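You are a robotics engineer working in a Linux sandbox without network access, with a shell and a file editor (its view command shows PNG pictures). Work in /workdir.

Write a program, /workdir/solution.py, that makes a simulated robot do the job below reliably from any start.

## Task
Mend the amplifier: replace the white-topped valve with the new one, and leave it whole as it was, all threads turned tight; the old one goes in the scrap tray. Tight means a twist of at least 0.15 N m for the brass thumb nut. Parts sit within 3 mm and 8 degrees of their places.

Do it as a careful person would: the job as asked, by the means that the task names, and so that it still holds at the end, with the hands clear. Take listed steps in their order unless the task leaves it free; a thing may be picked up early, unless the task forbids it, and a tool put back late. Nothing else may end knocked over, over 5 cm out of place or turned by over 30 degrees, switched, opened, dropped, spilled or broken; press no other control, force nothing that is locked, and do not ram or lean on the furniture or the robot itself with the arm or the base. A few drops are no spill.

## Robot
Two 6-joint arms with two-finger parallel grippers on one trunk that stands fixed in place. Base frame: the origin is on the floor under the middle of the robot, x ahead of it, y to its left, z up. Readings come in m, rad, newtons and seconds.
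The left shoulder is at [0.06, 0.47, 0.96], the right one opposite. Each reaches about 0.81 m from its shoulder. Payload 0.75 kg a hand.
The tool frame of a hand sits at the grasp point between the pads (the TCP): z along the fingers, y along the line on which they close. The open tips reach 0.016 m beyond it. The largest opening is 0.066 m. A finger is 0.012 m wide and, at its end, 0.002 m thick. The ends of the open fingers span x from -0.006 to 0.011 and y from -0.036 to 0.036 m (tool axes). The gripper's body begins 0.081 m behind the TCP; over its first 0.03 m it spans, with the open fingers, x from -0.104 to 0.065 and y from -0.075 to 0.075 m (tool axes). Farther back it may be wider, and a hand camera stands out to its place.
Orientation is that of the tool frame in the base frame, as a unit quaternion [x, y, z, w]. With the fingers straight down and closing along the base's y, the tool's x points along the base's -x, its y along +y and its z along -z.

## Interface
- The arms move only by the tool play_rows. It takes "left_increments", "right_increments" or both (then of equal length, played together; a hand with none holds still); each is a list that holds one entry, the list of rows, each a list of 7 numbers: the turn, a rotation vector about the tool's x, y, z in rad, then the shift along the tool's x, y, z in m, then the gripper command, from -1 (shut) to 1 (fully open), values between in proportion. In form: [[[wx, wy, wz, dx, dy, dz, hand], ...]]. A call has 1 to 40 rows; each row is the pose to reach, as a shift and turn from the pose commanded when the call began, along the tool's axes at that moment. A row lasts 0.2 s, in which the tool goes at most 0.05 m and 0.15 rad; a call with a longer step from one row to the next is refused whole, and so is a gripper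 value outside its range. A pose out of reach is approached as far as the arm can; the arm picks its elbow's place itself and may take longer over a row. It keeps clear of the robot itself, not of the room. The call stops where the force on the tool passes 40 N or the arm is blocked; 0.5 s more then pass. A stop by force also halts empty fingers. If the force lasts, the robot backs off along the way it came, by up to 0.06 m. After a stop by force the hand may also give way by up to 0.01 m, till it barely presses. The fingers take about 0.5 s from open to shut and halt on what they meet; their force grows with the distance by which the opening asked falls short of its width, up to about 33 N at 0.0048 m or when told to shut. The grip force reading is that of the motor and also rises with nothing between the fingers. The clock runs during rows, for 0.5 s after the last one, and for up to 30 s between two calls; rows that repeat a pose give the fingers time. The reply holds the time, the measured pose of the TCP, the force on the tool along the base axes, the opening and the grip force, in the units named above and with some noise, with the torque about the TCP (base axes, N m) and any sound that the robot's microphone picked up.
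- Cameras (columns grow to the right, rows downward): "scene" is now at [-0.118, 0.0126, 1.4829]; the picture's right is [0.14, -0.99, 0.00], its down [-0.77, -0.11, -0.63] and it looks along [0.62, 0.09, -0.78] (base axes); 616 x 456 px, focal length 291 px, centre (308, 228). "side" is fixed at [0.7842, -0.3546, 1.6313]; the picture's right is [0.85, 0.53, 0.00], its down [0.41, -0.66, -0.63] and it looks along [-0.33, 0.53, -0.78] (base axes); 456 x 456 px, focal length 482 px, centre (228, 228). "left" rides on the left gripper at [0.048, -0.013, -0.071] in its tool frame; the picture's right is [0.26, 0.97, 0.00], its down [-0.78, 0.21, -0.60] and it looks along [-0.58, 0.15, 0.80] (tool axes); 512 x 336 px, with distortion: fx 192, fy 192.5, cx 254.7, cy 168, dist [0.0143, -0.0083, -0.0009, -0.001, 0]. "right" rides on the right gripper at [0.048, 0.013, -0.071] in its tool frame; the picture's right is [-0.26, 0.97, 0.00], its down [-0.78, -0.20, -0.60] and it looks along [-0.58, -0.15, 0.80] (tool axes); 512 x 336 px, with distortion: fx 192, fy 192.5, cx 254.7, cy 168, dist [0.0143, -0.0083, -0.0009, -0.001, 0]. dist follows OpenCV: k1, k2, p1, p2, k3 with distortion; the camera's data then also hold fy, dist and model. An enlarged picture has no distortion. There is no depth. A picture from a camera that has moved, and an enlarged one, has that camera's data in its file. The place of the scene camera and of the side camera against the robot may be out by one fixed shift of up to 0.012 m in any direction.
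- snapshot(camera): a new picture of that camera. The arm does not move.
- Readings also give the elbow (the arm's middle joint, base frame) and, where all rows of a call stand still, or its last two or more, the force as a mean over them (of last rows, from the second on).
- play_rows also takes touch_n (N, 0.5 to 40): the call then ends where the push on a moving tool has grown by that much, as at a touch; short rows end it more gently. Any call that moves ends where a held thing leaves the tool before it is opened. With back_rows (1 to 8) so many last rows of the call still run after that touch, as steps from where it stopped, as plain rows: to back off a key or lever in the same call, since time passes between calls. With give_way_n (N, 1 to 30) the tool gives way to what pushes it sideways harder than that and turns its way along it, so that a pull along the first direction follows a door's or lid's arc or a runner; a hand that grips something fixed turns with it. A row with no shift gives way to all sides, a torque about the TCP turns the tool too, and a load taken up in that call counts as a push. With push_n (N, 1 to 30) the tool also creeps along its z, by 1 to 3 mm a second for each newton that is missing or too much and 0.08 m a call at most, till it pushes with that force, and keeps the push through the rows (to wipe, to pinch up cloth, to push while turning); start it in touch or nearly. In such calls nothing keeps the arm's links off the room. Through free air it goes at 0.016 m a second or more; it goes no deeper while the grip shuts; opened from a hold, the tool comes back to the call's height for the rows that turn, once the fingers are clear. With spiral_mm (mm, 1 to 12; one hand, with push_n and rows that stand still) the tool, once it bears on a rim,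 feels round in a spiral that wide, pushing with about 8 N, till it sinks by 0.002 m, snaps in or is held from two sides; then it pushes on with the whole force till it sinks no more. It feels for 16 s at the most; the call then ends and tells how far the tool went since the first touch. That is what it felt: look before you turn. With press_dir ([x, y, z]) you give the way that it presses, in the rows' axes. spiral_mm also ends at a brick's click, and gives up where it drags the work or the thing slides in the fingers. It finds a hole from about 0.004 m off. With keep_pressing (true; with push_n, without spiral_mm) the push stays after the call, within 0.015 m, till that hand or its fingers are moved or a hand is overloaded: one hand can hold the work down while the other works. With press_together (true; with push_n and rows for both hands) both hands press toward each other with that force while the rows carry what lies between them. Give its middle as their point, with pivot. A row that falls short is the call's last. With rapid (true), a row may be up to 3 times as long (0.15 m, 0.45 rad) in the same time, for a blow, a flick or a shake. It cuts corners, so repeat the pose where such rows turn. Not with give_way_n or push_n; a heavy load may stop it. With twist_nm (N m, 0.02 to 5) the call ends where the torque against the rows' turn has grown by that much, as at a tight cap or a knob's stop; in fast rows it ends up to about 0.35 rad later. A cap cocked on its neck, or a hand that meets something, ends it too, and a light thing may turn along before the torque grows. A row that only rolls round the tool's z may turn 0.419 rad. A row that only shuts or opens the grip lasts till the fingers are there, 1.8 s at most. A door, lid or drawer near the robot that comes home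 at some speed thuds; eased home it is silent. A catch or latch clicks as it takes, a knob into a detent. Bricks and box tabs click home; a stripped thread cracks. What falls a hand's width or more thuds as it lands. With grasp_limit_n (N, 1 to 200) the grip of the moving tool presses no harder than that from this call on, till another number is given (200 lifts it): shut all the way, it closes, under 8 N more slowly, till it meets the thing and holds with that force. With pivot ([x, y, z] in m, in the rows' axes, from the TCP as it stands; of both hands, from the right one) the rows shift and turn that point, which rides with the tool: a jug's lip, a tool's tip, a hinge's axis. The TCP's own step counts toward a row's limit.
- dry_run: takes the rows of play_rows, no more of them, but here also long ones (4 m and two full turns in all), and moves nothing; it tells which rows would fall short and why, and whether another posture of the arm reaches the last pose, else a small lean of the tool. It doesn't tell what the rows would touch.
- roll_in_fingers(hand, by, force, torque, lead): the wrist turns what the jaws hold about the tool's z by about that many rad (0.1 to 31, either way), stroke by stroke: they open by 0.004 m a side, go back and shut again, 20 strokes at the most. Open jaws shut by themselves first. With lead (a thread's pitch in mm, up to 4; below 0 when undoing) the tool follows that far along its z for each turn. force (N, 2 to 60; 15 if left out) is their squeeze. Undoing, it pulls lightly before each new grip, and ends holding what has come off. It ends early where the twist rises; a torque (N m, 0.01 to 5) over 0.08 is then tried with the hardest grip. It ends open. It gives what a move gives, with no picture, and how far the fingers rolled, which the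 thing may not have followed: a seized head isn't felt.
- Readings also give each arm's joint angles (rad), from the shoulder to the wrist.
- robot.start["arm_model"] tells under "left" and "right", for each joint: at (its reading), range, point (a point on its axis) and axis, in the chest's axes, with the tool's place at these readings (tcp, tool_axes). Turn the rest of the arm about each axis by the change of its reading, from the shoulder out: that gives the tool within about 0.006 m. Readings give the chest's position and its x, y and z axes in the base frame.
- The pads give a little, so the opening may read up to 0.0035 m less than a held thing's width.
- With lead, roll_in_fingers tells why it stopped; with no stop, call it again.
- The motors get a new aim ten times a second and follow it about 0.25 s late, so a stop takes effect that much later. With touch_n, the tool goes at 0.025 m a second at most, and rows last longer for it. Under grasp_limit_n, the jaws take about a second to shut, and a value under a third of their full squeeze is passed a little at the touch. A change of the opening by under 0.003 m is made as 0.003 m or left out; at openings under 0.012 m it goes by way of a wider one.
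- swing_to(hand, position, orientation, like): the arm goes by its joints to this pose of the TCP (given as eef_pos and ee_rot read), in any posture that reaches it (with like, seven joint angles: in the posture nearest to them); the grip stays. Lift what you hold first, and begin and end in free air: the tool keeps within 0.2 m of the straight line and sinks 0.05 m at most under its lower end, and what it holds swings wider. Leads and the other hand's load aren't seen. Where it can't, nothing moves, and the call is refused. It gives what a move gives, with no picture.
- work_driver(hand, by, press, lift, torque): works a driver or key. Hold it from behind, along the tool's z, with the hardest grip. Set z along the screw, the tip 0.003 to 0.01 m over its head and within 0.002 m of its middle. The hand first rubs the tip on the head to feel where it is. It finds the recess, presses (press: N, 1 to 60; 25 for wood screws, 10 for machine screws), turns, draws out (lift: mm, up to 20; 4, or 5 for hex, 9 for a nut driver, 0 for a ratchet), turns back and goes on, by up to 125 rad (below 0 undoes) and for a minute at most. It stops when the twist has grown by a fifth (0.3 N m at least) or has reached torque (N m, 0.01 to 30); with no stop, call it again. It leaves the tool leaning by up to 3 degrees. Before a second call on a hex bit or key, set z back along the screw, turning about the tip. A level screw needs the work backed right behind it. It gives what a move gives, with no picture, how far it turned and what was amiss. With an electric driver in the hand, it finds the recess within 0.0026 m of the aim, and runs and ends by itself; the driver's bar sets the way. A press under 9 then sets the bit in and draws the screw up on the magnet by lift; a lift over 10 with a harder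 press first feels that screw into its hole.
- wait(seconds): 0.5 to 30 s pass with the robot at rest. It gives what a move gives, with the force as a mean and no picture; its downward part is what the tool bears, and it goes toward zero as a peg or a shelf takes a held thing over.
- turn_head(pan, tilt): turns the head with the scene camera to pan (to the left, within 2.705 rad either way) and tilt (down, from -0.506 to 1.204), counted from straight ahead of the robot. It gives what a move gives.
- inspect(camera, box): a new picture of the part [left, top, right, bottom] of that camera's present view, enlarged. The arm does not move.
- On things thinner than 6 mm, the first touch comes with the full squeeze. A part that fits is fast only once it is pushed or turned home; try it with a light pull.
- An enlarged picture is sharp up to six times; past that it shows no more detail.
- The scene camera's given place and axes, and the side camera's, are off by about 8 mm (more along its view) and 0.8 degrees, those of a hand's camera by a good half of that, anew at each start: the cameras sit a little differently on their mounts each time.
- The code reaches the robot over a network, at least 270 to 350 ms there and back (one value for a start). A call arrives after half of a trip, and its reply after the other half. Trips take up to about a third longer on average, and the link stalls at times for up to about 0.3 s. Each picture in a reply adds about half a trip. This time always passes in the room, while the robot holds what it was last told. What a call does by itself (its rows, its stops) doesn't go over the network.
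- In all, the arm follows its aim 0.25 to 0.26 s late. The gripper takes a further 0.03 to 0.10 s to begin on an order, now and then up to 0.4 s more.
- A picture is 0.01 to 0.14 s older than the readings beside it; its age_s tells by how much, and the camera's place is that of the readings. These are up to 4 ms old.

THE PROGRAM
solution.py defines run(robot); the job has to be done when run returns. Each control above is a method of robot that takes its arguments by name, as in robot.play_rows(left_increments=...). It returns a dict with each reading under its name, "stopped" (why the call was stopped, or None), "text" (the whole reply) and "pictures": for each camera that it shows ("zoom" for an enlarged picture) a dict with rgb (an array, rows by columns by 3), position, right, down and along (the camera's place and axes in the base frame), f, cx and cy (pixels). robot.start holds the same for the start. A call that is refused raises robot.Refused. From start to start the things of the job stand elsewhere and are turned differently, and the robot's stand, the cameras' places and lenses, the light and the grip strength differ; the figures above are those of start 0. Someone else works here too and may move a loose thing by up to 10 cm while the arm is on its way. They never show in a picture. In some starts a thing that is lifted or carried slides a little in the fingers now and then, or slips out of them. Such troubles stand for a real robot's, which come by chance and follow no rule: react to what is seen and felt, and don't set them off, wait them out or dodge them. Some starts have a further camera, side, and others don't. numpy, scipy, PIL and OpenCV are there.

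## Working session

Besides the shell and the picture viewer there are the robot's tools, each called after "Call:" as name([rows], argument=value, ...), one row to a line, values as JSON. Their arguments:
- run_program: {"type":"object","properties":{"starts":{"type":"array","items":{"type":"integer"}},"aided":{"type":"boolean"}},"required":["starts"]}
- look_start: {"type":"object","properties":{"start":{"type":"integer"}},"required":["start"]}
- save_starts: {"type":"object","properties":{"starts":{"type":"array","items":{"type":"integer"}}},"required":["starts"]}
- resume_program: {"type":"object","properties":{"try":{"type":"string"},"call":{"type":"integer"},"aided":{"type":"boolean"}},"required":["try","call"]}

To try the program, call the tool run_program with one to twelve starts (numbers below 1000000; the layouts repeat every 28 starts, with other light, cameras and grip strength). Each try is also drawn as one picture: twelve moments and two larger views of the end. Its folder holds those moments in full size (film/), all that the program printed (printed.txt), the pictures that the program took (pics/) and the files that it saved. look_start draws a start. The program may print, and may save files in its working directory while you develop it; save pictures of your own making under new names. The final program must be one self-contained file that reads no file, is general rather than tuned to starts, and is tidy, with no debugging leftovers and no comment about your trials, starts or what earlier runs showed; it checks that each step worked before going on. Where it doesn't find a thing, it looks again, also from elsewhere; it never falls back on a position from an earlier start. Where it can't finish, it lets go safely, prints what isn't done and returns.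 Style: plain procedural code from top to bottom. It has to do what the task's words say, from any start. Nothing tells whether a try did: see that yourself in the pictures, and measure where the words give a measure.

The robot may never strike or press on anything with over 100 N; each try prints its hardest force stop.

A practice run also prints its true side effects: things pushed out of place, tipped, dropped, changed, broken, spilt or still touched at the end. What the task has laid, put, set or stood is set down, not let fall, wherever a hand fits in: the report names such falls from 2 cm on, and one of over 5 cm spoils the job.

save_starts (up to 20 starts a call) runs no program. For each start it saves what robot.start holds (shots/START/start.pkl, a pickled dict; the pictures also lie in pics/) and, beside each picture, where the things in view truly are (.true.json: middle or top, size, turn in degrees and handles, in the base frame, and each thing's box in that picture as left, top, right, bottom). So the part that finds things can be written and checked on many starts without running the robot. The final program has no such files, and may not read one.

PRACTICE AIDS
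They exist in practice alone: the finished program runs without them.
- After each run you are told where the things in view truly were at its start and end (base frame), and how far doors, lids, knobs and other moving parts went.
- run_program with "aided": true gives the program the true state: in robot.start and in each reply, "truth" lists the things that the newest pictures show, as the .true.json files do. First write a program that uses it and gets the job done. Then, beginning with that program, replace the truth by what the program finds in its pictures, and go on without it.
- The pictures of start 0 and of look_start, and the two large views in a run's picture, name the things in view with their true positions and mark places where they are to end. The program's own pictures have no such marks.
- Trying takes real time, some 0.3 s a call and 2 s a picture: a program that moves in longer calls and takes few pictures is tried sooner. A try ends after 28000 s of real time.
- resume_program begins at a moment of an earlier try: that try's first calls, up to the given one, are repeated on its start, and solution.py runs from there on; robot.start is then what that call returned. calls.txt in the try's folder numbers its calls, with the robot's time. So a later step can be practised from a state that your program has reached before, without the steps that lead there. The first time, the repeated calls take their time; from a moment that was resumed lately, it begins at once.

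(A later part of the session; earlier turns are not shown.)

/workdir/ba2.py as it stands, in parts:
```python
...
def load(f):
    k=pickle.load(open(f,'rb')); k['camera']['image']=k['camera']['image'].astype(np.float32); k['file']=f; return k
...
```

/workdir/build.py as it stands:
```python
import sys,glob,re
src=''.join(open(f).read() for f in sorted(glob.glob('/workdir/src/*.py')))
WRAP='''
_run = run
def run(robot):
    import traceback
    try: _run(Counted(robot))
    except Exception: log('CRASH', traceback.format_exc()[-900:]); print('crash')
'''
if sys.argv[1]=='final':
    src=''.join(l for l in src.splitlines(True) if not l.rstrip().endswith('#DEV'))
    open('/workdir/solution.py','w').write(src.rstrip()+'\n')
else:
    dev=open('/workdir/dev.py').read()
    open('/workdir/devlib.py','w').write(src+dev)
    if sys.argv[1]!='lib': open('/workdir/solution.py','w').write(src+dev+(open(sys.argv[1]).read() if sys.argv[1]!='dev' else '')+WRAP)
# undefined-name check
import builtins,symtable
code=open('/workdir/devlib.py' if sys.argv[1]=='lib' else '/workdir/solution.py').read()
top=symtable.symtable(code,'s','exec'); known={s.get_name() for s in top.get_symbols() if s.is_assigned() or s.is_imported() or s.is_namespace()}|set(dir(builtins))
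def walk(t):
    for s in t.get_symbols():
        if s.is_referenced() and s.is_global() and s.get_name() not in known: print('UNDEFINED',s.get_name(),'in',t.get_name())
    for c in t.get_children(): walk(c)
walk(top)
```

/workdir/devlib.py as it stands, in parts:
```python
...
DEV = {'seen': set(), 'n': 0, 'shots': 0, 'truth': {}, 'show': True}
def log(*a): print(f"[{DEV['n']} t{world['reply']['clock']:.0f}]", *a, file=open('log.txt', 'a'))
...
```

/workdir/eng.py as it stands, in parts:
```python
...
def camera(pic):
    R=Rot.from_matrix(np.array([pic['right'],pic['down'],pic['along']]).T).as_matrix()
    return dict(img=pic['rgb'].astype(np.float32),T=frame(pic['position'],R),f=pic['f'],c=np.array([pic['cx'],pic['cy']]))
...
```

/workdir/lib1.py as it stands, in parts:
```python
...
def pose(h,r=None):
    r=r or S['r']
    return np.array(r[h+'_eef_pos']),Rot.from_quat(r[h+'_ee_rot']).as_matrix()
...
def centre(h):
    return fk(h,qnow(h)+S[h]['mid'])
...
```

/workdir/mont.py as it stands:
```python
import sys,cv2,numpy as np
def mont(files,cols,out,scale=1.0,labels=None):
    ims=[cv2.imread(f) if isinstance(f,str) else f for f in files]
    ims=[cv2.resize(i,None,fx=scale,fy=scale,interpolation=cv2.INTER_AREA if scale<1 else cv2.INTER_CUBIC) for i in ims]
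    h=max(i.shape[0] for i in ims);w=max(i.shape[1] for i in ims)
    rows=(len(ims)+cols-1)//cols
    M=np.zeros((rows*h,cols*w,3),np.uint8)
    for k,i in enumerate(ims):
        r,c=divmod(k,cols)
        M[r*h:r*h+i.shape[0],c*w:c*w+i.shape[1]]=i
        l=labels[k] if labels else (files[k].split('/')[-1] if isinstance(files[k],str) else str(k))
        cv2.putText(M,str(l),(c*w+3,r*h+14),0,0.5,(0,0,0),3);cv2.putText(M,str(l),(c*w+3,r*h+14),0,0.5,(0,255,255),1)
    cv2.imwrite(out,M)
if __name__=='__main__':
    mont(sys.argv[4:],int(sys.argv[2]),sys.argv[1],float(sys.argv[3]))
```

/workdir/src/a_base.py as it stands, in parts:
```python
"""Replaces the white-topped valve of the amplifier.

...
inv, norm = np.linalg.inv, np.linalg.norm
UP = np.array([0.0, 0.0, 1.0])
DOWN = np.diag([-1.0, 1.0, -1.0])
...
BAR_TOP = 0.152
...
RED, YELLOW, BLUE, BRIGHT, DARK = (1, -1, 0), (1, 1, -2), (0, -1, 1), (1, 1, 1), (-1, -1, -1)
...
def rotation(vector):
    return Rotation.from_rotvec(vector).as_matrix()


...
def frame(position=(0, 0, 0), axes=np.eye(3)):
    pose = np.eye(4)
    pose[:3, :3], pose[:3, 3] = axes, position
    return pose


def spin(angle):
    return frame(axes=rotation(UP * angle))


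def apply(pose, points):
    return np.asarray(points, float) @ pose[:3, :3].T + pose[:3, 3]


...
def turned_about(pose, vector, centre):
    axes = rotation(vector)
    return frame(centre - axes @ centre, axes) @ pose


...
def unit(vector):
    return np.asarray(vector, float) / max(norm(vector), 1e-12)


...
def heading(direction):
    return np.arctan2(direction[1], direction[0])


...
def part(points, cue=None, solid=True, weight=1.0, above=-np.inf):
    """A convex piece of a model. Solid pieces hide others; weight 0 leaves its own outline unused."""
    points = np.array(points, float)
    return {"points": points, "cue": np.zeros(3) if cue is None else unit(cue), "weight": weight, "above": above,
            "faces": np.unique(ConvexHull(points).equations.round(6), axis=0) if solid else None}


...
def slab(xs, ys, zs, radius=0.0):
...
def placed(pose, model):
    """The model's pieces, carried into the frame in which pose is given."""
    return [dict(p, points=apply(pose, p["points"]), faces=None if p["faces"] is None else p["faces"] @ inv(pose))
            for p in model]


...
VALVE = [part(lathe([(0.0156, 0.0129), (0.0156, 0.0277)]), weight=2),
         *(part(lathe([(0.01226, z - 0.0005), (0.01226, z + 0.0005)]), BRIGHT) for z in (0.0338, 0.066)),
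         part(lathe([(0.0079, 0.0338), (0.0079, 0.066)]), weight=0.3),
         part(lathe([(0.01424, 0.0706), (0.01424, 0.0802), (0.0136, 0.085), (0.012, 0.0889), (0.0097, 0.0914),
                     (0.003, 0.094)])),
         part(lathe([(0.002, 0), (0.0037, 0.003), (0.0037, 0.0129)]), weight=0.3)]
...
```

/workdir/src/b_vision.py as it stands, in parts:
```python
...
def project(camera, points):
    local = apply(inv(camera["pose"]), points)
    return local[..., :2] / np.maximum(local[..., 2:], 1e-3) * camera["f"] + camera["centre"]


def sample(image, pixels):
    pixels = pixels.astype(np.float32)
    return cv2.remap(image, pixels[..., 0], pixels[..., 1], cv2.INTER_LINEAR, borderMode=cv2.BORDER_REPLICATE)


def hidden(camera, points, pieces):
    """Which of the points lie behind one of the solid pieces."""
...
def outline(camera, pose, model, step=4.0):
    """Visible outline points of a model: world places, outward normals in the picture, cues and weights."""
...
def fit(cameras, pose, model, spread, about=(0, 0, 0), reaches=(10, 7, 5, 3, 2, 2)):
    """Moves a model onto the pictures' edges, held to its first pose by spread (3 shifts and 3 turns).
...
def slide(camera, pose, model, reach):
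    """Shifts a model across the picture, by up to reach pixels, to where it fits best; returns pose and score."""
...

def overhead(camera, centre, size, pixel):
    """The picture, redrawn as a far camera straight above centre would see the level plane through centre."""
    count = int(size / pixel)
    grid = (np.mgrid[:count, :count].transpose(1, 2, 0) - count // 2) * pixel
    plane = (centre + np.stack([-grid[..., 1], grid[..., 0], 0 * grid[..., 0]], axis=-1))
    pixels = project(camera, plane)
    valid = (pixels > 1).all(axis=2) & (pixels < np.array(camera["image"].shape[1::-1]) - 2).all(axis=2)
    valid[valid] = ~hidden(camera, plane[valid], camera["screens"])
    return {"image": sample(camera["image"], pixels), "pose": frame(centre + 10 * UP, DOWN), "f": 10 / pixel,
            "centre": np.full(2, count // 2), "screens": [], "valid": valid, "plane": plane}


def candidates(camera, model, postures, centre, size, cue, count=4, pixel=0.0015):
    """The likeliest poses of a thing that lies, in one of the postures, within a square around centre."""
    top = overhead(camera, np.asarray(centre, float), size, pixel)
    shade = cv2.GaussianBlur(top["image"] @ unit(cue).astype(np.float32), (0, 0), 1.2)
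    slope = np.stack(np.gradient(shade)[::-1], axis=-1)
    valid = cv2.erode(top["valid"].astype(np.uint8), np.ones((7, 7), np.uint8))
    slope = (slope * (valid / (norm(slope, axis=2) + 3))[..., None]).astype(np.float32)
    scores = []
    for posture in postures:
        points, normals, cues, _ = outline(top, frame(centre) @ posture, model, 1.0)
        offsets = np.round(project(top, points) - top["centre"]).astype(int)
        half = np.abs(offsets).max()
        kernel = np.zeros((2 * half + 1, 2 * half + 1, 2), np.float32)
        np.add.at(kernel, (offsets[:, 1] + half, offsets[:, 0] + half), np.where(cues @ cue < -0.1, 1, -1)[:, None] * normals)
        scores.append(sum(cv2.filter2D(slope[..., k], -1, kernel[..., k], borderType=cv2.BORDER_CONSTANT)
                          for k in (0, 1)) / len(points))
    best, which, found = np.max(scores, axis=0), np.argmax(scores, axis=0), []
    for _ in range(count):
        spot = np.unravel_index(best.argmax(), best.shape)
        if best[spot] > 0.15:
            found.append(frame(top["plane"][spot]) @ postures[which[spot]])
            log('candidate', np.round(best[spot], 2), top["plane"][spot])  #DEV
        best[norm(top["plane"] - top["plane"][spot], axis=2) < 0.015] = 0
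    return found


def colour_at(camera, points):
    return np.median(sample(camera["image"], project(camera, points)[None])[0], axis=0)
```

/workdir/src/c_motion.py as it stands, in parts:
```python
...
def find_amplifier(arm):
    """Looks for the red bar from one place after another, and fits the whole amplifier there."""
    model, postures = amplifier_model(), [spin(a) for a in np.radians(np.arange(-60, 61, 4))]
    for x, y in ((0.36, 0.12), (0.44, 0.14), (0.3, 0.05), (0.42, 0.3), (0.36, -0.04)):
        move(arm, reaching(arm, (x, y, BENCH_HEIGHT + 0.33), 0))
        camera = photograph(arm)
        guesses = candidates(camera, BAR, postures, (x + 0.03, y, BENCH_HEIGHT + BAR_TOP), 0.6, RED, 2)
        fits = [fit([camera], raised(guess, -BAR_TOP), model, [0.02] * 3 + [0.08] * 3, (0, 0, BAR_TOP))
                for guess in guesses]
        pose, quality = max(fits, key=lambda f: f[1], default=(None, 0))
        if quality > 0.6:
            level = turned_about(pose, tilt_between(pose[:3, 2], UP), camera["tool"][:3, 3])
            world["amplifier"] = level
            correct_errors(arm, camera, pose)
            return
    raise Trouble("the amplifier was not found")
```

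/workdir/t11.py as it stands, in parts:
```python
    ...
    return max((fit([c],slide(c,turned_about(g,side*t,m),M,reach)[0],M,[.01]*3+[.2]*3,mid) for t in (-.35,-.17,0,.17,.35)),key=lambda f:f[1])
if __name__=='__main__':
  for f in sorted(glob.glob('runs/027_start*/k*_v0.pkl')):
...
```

View /workdir/v/a.png

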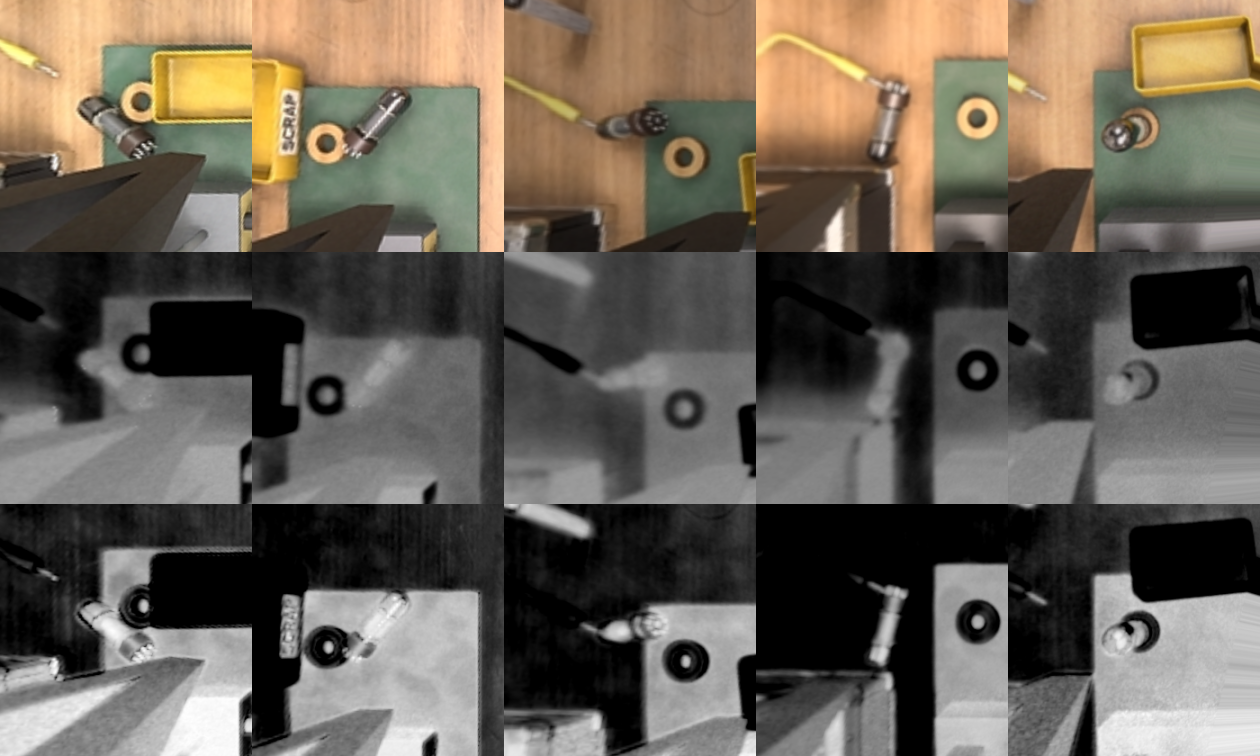

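```bash
cd /workdir && python3 - <<'E'
s=open('src/b_vision.py').read()
a=s.index('def overhead'); b=s.index('def colour_at')
s=s[:a]+'''def overhead(camera, centre, size, pixel):
    """The picture, redrawn as if the camera looked straight down, for a level square around centre."""
    count, eye = int(size / pixel), camera["pose"][:3, 3]
    plane = centre + (np.mgrid[:count, :count].T - count // 2) * pixel @ DOWN[:2]
    pixels = project(camera, plane)
    valid = (pixels > 1).all(axis=2) & (pixels < np.array(camera["image"].shape[1::-1]) - 2).all(axis=2)
    valid[valid] = ~hidden(camera, plane[valid], camera["screens"])
    return {"image": sample(camera["image"], pixels), "pose": frame(eye, DOWN), "f": (eye - centre)[2] / pixel,
            "centre": count // 2 + DOWN[:2] @ (eye - centre) / pixel, "screens": [], "valid": valid, "plane": plane}


def edge_field(top, cue):
    """Edge directions as complex numbers. With no cue their angles are doubled, so that both senses agree."""
    down, across = np.gradient(cv2.GaussianBlur(top["image"], (0, 0), 1.2), axis=(0, 1))
    slope = (across + 1j * down) * cv2.erode(top["valid"].astype(np.uint8), np.ones((7, 7), np.uint8))[..., None]
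    if cue.any():
        return slope @ cue / (np.abs(slope @ cue) + 3)
    return (slope ** 2).sum(axis=2) / ((np.abs(slope) ** 2).sum(axis=2) + 12)


def candidates(camera, model, postures, centre, size, count=4, pixel=0.0012):
    """The likeliest poses of a thing that lies, in one of the postures, within a square around centre."""
    top = overhead(camera, np.asarray(centre, float), size, pixel)
    fields = {tuple(p["cue"]): np.fft.fft2(edge_field(top, p["cue"])) for p in model if p["weight"]}
    shape, scores = top["valid"].shape, []
    for posture in postures:
        points, normals, cues, weights = outline(top, frame(centre) @ posture, model, 1.5)
        columns, rows = (np.round(project(top, points)).astype(int) - shape[0] // 2).T
        inward, spectrum = -normals @ (1, 1j), 0
        for cue, field in fields.items():
            kernel = np.zeros(shape, complex)
            np.add.at(kernel, (rows, columns), (cues == cue).all(axis=1) * weights * inward ** (1 if any(cue) else 2))
            spectrum = spectrum + field * np.fft.fft2(kernel).conj()
        scores.append(np.fft.ifft2(spectrum).real / weights.sum())
    best, which, found = np.max(scores, axis=0), np.argmax(scores, axis=0), []
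    for _ in range(count):
        spot = np.unravel_index(best.argmax(), shape)
        if best[spot] > 0.15:
            found.append(frame(top["plane"][spot]) @ postures[which[spot]])
            log('candidate', np.round(best[spot], 2), top["plane"][spot])  #DEV
            DEV['scores'] = DEV.get('scores', []) + [round(float(best[spot]), 2)]  #DEV
        best[norm(top["plane"] - top["plane"][spot], axis=2) < 0.02] = 0
    return found


'''+s[b:]
open('src/b_vision.py','w').write(s)
s=open('src/c_motion.py').read()
s=s.replace("BENCH_HEIGHT + BAR_TOP), 0.6, RED, 2)","BENCH_HEIGHT + BAR_TOP), 0.6, 2, 0.002)")
open('src/c_motion.py','w').write(s)
E
python3 build.py lib; cat > t12.py <<'E'
from ba2 import *
import time,sys
M=VALVE; mid=(0,0,.05)
lying=[spin(a)@frame(axes=rotation((0,np.pi/2+t,0)))@frame((0,0,-.05)) for a in np.radians(np.arange(0,360,10)) for t in (-.25,0,.25)]+[frame((0,0,-.008))]
def refine(c,g,reach=14):
    return fit([c],slide(c,g,M,reach)[0],M,[.01]*3+[.2]*3,mid)
for f in sorted(glob.glob('runs/027_start*/k*_sur[012].pkl'))+sorted(glob.glob('runs/027_start*/k*_v0.pkl')):
    k=load(f); c=k['camera']; V=[t for t in k['truth'] if t['name']=='valve' and abs(t['centre'][2]-.882)>.003]
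    if not V: continue
    V=V[0]; t0=time.time(); px=project(c,np.array(V['centre']))
    if hidden(c,np.array([V['centre']]),c['screens'])[0] or px.min()<0: continue
    cen=np.r_[V['centre'][:2],.802]+(.03,-.03,0); DEV['scores']=[]
    cs=candidates(c,M,lying,cen,.346,5)
    rank=[i for i,g in enumerate(cs) if norm((apply(g,mid)-V['centre'])[:2])<.025]
    cs+= [turned_about(g,UP*np.pi,apply(g,mid)) for g in cs]
    fs=[refine(c,g,6) for g in cs]; pose,q=max(fs,key=lambda f:f[1],default=(np.eye(4),0))
    print(f[14:-4],rank,DEV['scores'][:3],np.round(sorted([f[1] for f in fs])[::-1][:3],2),np.round((apply(pose,(0,0,.047))-V['centre'])*1e3),round(np.degrees(heading(pose[:3,2]))),round(np.degrees(np.arccos(pose[2,2]))),'%.1f'%(time.time()-t0))
E
python3 t12.py
```

```text
0/k0013_sur1 [0] [0.65, 0.47, 0.46] [0.88 0.82 0.62] [-3.  1. -4.] -144 89 1.0
0/k0015_sur2 [0] [0.62, 0.49, 0.49] [0.59 0.57 0.53] [-36.  22.  -2.] -62 80 1.0
11/k0011_sur0 [] [0.53, 0.53, 0.53] [0.68 0.68 0.65] [100.   1.  38.] 41 4 0.9
11/k0013_sur1 [0] [0.59, 0.52, 0.47] [0.81 0.64 0.58] [-1. -1. -2.] 70 91 0.9
15/k0013_sur1 [0] [0.53, 0.52, 0.49] [0.81 0.79 0.61] [ 1. -4. -5.] -133 86 0.9
15/k0015_sur2 [0] [0.53, 0.48, 0.47] [0.57 0.55 0.55] [  8. -11.  -1.] -132 89 0.9
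16/k0011_sur1 [0, 1] [0.59, 0.54, 0.48] [0.78 0.75 0.57] [ 8.  2. -6.] 29 90 1.0
16/k0013_sur2 [0] [0.58, 0.49, 0.43] [0.49 0.45 0.43] [11. 22. -7.] 170 92 0.9
18/k0011_sur0 [0] [0.67, 0.47, 0.46] [0.84 0.61 0.57] [ 0. -2.  1.] -156 78 1.0
18/k0013_sur1 [0] [0.73, 0.5, 0.49] [0.83 0.58 0.52] [ 1. -3.  1.] -155 78 0.9
18/k0015_sur2 [0] [0.69, 0.51, 0.49] [0.89 0.85 0.43] [ 0. -3.  1.] -154 78 0.9
2/k0013_sur1 [0] [0.55, 0.49, 0.48] [0.71 0.68 0.59] [148. 127.  -6.] -7 82 1.1
2/k0015_sur2 [0] [0.51, 0.5, 0.46] [0.7  0.61 0.44] [-5.  3.  5.] 129 80 1.0
21/k0013_sur1 [4] [0.52, 0.5, 0.47] [0.8  0.7  0.58] [-4. -1. -2.] 6 110 1.0
21/k0015_sur2 [4] [0.52, 0.48, 0.47] [0.92 0.54 0.53] [-2.  3. -6.] 5 110 0.9
22/k0011_sur0 [] [0.44, 0.42, 0.42] [0.73 0.7  0.69] [ 39. -27. -55.] 158 86 0.9
22/k0013_sur1 [0, 2, 3] [0.55, 0.52, 0.45] [0.92 0.92 0.72] [-7. -0.  3.] -172 1 1.2
22/k0015_sur2 [0] [0.51, 0.45, 0.45] [0.94 0.94 0.51] [-6.  1.  5.] -153 1 1.0
26/k0013_sur1 [] [0.51, 0.46, 0.46] [0.61 0.6  0.54] [110.  70.   5.] 169 103 1.1
26/k0015_sur2 [] [0.53, 0.46, 0.46] [0.43 0.41 0.38] [-87. 103.  15.] 167 96 0.8
4/k0011_sur0 [0] [0.61, 0.53, 0.51] [0.86 0.67 0.54] [8. 3. 4.] 154 64 1.0
4/k0013_sur1 [0] [0.58, 0.51, 0.51] [0.62 0.5  0.47] [ 0. -0.  1.] 150 67 1.1
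4/k0015_sur2 [0] [0.68, 0.51, 0.5] [0.91 0.58 0.5 ] [-3.  2.  0.] 154 76 1.0
6/k0013_sur0 [1] [0.56, 0.47, 0.46] [0.72 0.72 0.68] [109.  -1.  41.] 42 3 1.1
6/k0015_sur1 [2] [0.54, 0.52, 0.52] [0.71 0.56 0.42] [ 4. -7. -0.] -139 89 0.8
7/k0013_sur1 [0] [0.58, 0.45, 0.44] [0.94 0.79 0.69] [ 8.  1. -4.] -38 93 1.1
7/k0015_sur2 [0, 2] [0.56, 0.49, 0.49] [0.88 0.82 0.63] [ 6.  2. -2.] -36 97 1.1
0/k0018_v0 [0] [0.49, 0.47, 0.45] [0.63 0.53 0.5 ] [-4.  4. -7.] -141 110 1.0
11/k0017_v0 [1] [0.7, 0.61, 0.54] [0.79 0.66 0.66] [ 3. -1.  1.] 70 87 1.0
16/k0016_v0 [1] [0.91, 0.58, 0.45] [0.59 0.45 0.45] [5. 5. 1.] 31 106 0.9
18/k0018_v0 [0] [0.58, 0.51, 0.48] [0.6  0.58 0.3 ] [ 1. -3. -4.] -151 94 1.1
2/k0018_v0 [0] [0.49, 0.45, 0.39] [0.8  0.38 0.34] [ 3.  4. -7.] 124 90 1.1
21/k0018_v0 [0] [0.68, 0.51, 0.44] [0.96 0.34 0.33] [-5.  5. -0.] 6 111 1.0
26/k0018_v0 [1] [0.45, 0.42, 0.42] [0.72 0.46 0.42] [-3. -6.  3.] 76 89 0.9
4/k0018_v0 [0] [0.53, 0.49, 0.47] [0.49 0.47 0.29] [  3.   2. -10.] 158 102 1.1
6/k0019_v0 [2] [0.46, 0.43, 0.4] [0.51 0.44 0.37] [ 0. -6. -3.] 54 68 1.2
```

```bash
cd /workdir && cat > t14.py <<'E'
from ba2 import *
import time,sys,devlib
from multiprocessing import Pool
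M=VALVE; mid=(0,0,.05)
lying=[spin(a)@frame(axes=rotation((0,np.pi/2+t,0)))@frame((0,0,-.05)) for a in np.radians(np.arange(0,360,10)) for t in (-.25,0,.25)]+[frame((0,0,-.008))]
items=[]
for f in sorted(glob.glob('runs/027_start*/k*_sur[012].pkl'))+sorted(glob.glob('runs/027_start*/k*_v0.pkl')):
    k=load(f); c=k['camera']; V=[t for t in k['truth'] if t['name']=='valve' and abs(t['centre'][2]-.882)>.003]
    if not V: continue
    V=V[0]; px=project(c,np.array(V['centre']))
    if hidden(c,np.array([V['centre']]),c['screens'])[0] or px.min()<0: continue
    c['screens']=c['screens']+placed(k['amplifier'],[part(slab((-.035,.115),(-.125,.125),(0,.12)),weight=0)])
    items.append((f,c,V))
def job(a):
    (f,c,V),floor,sfloor,pixel=a
    def edge_field(top, cue):
        down, across = np.gradient(cv2.GaussianBlur(top["image"], (0, 0), 1.2), axis=(0, 1))
        slope = (across + 1j * down) * cv2.erode(top["valid"].astype(np.uint8), np.ones((7, 7), np.uint8))[..., None]
        if cue.any(): return slope @ cue / (np.abs(slope @ cue) + sfloor)
        return (slope ** 2).sum(axis=2) / ((np.abs(slope) ** 2).sum(axis=2) + floor)
    devlib.edge_field=edge_field; DEV['scores']=[]
    cs=candidates(c,M,lying,np.r_[V['centre'][:2],.802]+(.03,-.03,0),.346,8,pixel)
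    good=[norm((apply(g,mid)-V['centre'])[:2])<.015 for g in cs]
    if not any(good): return 9,-.1
    i=good.index(True); o=[s for s,g in zip(DEV['scores'],cs) if norm((apply(g,mid)-V['centre'])[:2])>.04]
    return i,DEV['scores'][i]/max(o+[.1])-1
if __name__=='__main__':
  with Pool(os.cpu_count()) as P:
    for floor,sfloor,pixel in ((12,3,.0012),(60,3,.0012),(200,3,.0012),(200,8,.0012),(600,8,.0012),(200,8,.0018)):
        r=np.array(P.map(job,[(i,floor,sfloor,pixel) for i in items])); print(floor,sfloor,pixel,''.join(str(int(x)) for x in r[:,0]),np.round(np.percentile(r[:,1],[10,50]),2))
E
nproc; python3 t14.py
```

```text
2
12 3 0.0012 000000090000044420990000000001000100 [-0.13  0.14]
60 3 0.0012 000010090000097520990000000101000100 [-0.1   0.14]
200 3 0.0012 000031060000299910991100000101000200 [-0.12  0.1 ]
200 8 0.0012 000032090000199910991100000301000310 [-0.11  0.07]
600 8 0.0012 000065090000499900991220400701306550 [-0.21 -0.08]
200 8 0.0018 000069020000199942991109001704000930 [-0.12  0.  ]
```

```bash
cd /workdir && cat > t15.py <<'E'
from t14 import *
def var(spec):
    return [dict(p,cue=np.zeros(3) if c is None else unit(c),weight=w) for p,(c,w) in zip(VALVE,spec)]
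N=None; BR=(0,-1,0)
specs={'dark':[(DARK,2),(BRIGHT,1),(BRIGHT,1),(N,.3),(DARK,1),(DARK,.3)],
 'dark,mica2':[(DARK,1),(BRIGHT,2),(BRIGHT,2),(N,.3),(DARK,1),(DARK,.3)],
 'uns,mica2':[(N,1),(BRIGHT,2),(BRIGHT,2),(N,.5),(N,1),(N,.3)],
 'g,blue':[(BR,1),(BRIGHT,1),(BRIGHT,1),(BLUE,1),(BR,1),(N,.3)],
 'g,blue2':[(BR,1),(BRIGHT,2),(BRIGHT,2),(BLUE,2),(BR,1),(BR,.3)]}
def job2(a):
    (f,c,V),name=a; DEV['scores']=[]
    cs=candidates(c,var(specs[name]),lying,np.r_[V['centre'][:2],.802]+(.03,-.03,0),.346,8)
    good=[norm((apply(g,mid)-V['centre'])[:2])<.015 for g in cs]
    if not any(good): return 9,-.1
    i=good.index(True); o=[s for s,g in zip(DEV['scores'],cs) if norm((apply(g,mid)-V['centre'])[:2])>.04]
    return i,DEV['scores'][i]/max(o+[.1])-1
with Pool(2) as P:
    for name in specs:
        r=np.array(P.map(job2,[(i,name) for i in items])); print(name.ljust(12),''.join(str(int(x)) for x in r[:,0]),np.round(np.percentile(r[:,1],[10,50]),2))
print([ (i,f[14:-4]) for i,(f,c,V) in enumerate(items) if r[i,0]>0])
E
python3 t15.py
```

```text
dark         000000000000010932000000000000000000 [0.   0.34]
dark,mica2   000000000000000902320000000000040000 [-0.06  0.35]
uns,mica2    000000000002203940990000000001000100 [-0.1  0.2]
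g,blue       000000000000000902000000000000000000 [0.12 0.5 ]
g,blue2      000000000000000929010000000000000000 [-0.01  0.38]
[(15, '22/k0011_sur0'), (16, '22/k0013_sur1'), (17, '22/k0015_sur2'), (19, '26/k0015_sur2')]
```

```bash
cd /workdir && cat > t16.py <<'E'
from t14 import *
def var(spec):
    return [dict(p,cue=np.zeros(3) if c is None else unit(c),weight=w) for p,(c,w) in zip(VALVE,spec)]
N=None; BR=(0,-1,0)
S=var([(BR,1),(BRIGHT,1),(BRIGHT,1),(BLUE,1),(BR,1),(N,.3)])
models={'uns':VALVE,'sig':S,'sig2':var([(BR,1.5),(BRIGHT,1),(BRIGHT,1),(N,.3),(BR,1),(N,.3)])}
def job2(a):
    (f,c,V)=a; DEV['scores']=[]
    cs=candidates(c,S,lying,np.r_[V['centre'][:2],.802]+(.03,-.03,0),.346,1); g=cs[0]; out=[]
    if norm((apply(g,mid)-V['centre'])[:2])>.02: return f[14:-4]+' miss'
    for name,M in models.items():
      for reaches in ((10,7,5,3,2,2),(5,4,3,2,2)):
        res=[]
        for flip in (0,np.pi):
            m=apply(g,mid); h=turned_about(g,UP*flip,m); side=unit(np.cross(h[:3,2],UP)); h=turned_about(h,-side*np.arcsin(h[2,2]),m)
            res.append(max((fit([c],slide(c,turned_about(h,side*t,m),M,10)[0],M,[.01]*3+[.2]*3,mid,reaches) for t in (-.3,-.15,0,.15,.3)),key=lambda f:f[1]))
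        p,q=max(res,key=lambda f:f[1]); out.append('%2.0f/%2.0f %4d %3d'%(res[0][1]*100,res[1][1]*100,np.degrees(heading(p[:3,2])),np.degrees(np.arccos(p[2,2]))))
    return f[14:-4].ljust(14)+'%3d | '%V['tilt']+' | '.join(out)
with Pool(2) as P:
    for l in P.map(job2,[i for i in items if 'v0' in i[0] or 'sur2' in i[0] or 'start6' in i[0]]): print(l)
E
python3 t16.py
```

```text
0/k0015_sur2   90 | 84/68 -143  90 | 93/66 -143  88 | 82/62 -144  87 | 82/60 -144  86 | 93/69 -143  88 | 94/69 -144  86
15/k0015_sur2  91 | 85/79 -130  86 | 86/74 -130  85 | 71/56 -131  88 | 71/54 -131  88 | 85/63 -131  88 | 82/64 -131  89
16/k0013_sur2  91 | 89/79   27  96 | 92/74   27  96 | 70/61   28  93 | 69/63   28  92 | 83/70   28  93 | 83/69   28  93
18/k0015_sur2  80 | 91/87 -154  77 | 91/87 -154  77 | 92/85 -154  77 | 92/84 -154  77 | 91/85 -154  77 | 91/85 -154  77
2/k0015_sur2   91 | 69/66  129  82 | 71/67  128  79 | 74/61  126  87 | 64/57  129  82 | 81/66  128  85 | 69/64  129  82
21/k0015_sur2 110 | 90/78    5 109 | 92/80    5 109 | 78/61    5 109 | 78/58    5 109 | 91/71    5 109 | 91/76    5 109
22/k0015_sur2 miss
26/k0015_sur2  91 | 66/53   89  79 | 62/51   86  82 | 61/47   79  86 | 62/46   89  68 | 57/51   91  75 | 57/51   84  93
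4/k0015_sur2   79 | 92/72  153  76 | 91/73  153  76 | 86/71  153  78 | 82/71  153  77 | 90/75  153  76 | 92/75  153  77
6/k0013_sur0  104 | 78/71 -134  99 | 86/72 -132  97 | 80/54 -132  98 | 80/54 -132  97 | 81/57 -131  93 | 82/59 -132  98
6/k0015_sur1  104 | 81/61 -132 102 | 79/59 -131 101 | 65/61 -134 104 | 71/59 -128  94 | 73/63 -137  87 | 75/68 -137  88
7/k0015_sur2   91 | 88/81  -36  97 | 90/82  -36  97 | 75/57  -44  75 | 75/57  -44  75 | 90/77  -46  72 | 88/73  -36  97
0/k0018_v0     90 | 85/62 -143  88 | 84/62 -143  88 | 68/43 -143  89 | 70/41 -143  89 | 81/58 -143  88 | 82/59 -143  89
11/k0017_v0    90 | 80/73   70  87 | 81/74   70  87 | 73/50   69  89 | 73/48   69  89 | 77/59   70  86 | 76/66   70  86
16/k0016_v0    91 | 89/58   28  91 | 90/63   28  91 | 58/43   28  91 | 57/43   28  91 | 75/51   28  91 | 76/58   28  91
18/k0018_v0    80 | 88/50 -153  78 | 89/46 -153  78 | 73/40 -153  78 | 73/42 -153  78 | 83/54 -153  78 | 83/44 -153  78
2/k0018_v0     91 | 77/41  124  89 | 63/40  126  83 | 69/28  124  89 | 47/27  127  77 | 74/36  124  89 | 58/36  127  77
21/k0018_v0   110 | 96/46    5 110 | 60/47    2 110 | 78/39    5 110 | 78/34    5 110 | 89/40    5 110 | 68/41    5 111
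26/k0018_v0    91 | 52/74   75  88 | 56/70   75  89 | 37/60   75  89 | 38/59   75  88 | 48/64   75  88 | 52/64   75  88
4/k0018_v0     79 | 81/53  152  76 | 83/53  152  76 | 64/42  152  76 | 65/41  152  76 | 74/46  152  76 | 73/47  152  76
6/k0019_v0    104 | 62/54 -131 114 | 62/60 -132  76 | 62/44 -133 104 | 63/42 -133 104 | 69/52 -133 104 | 50/52   49  71
```

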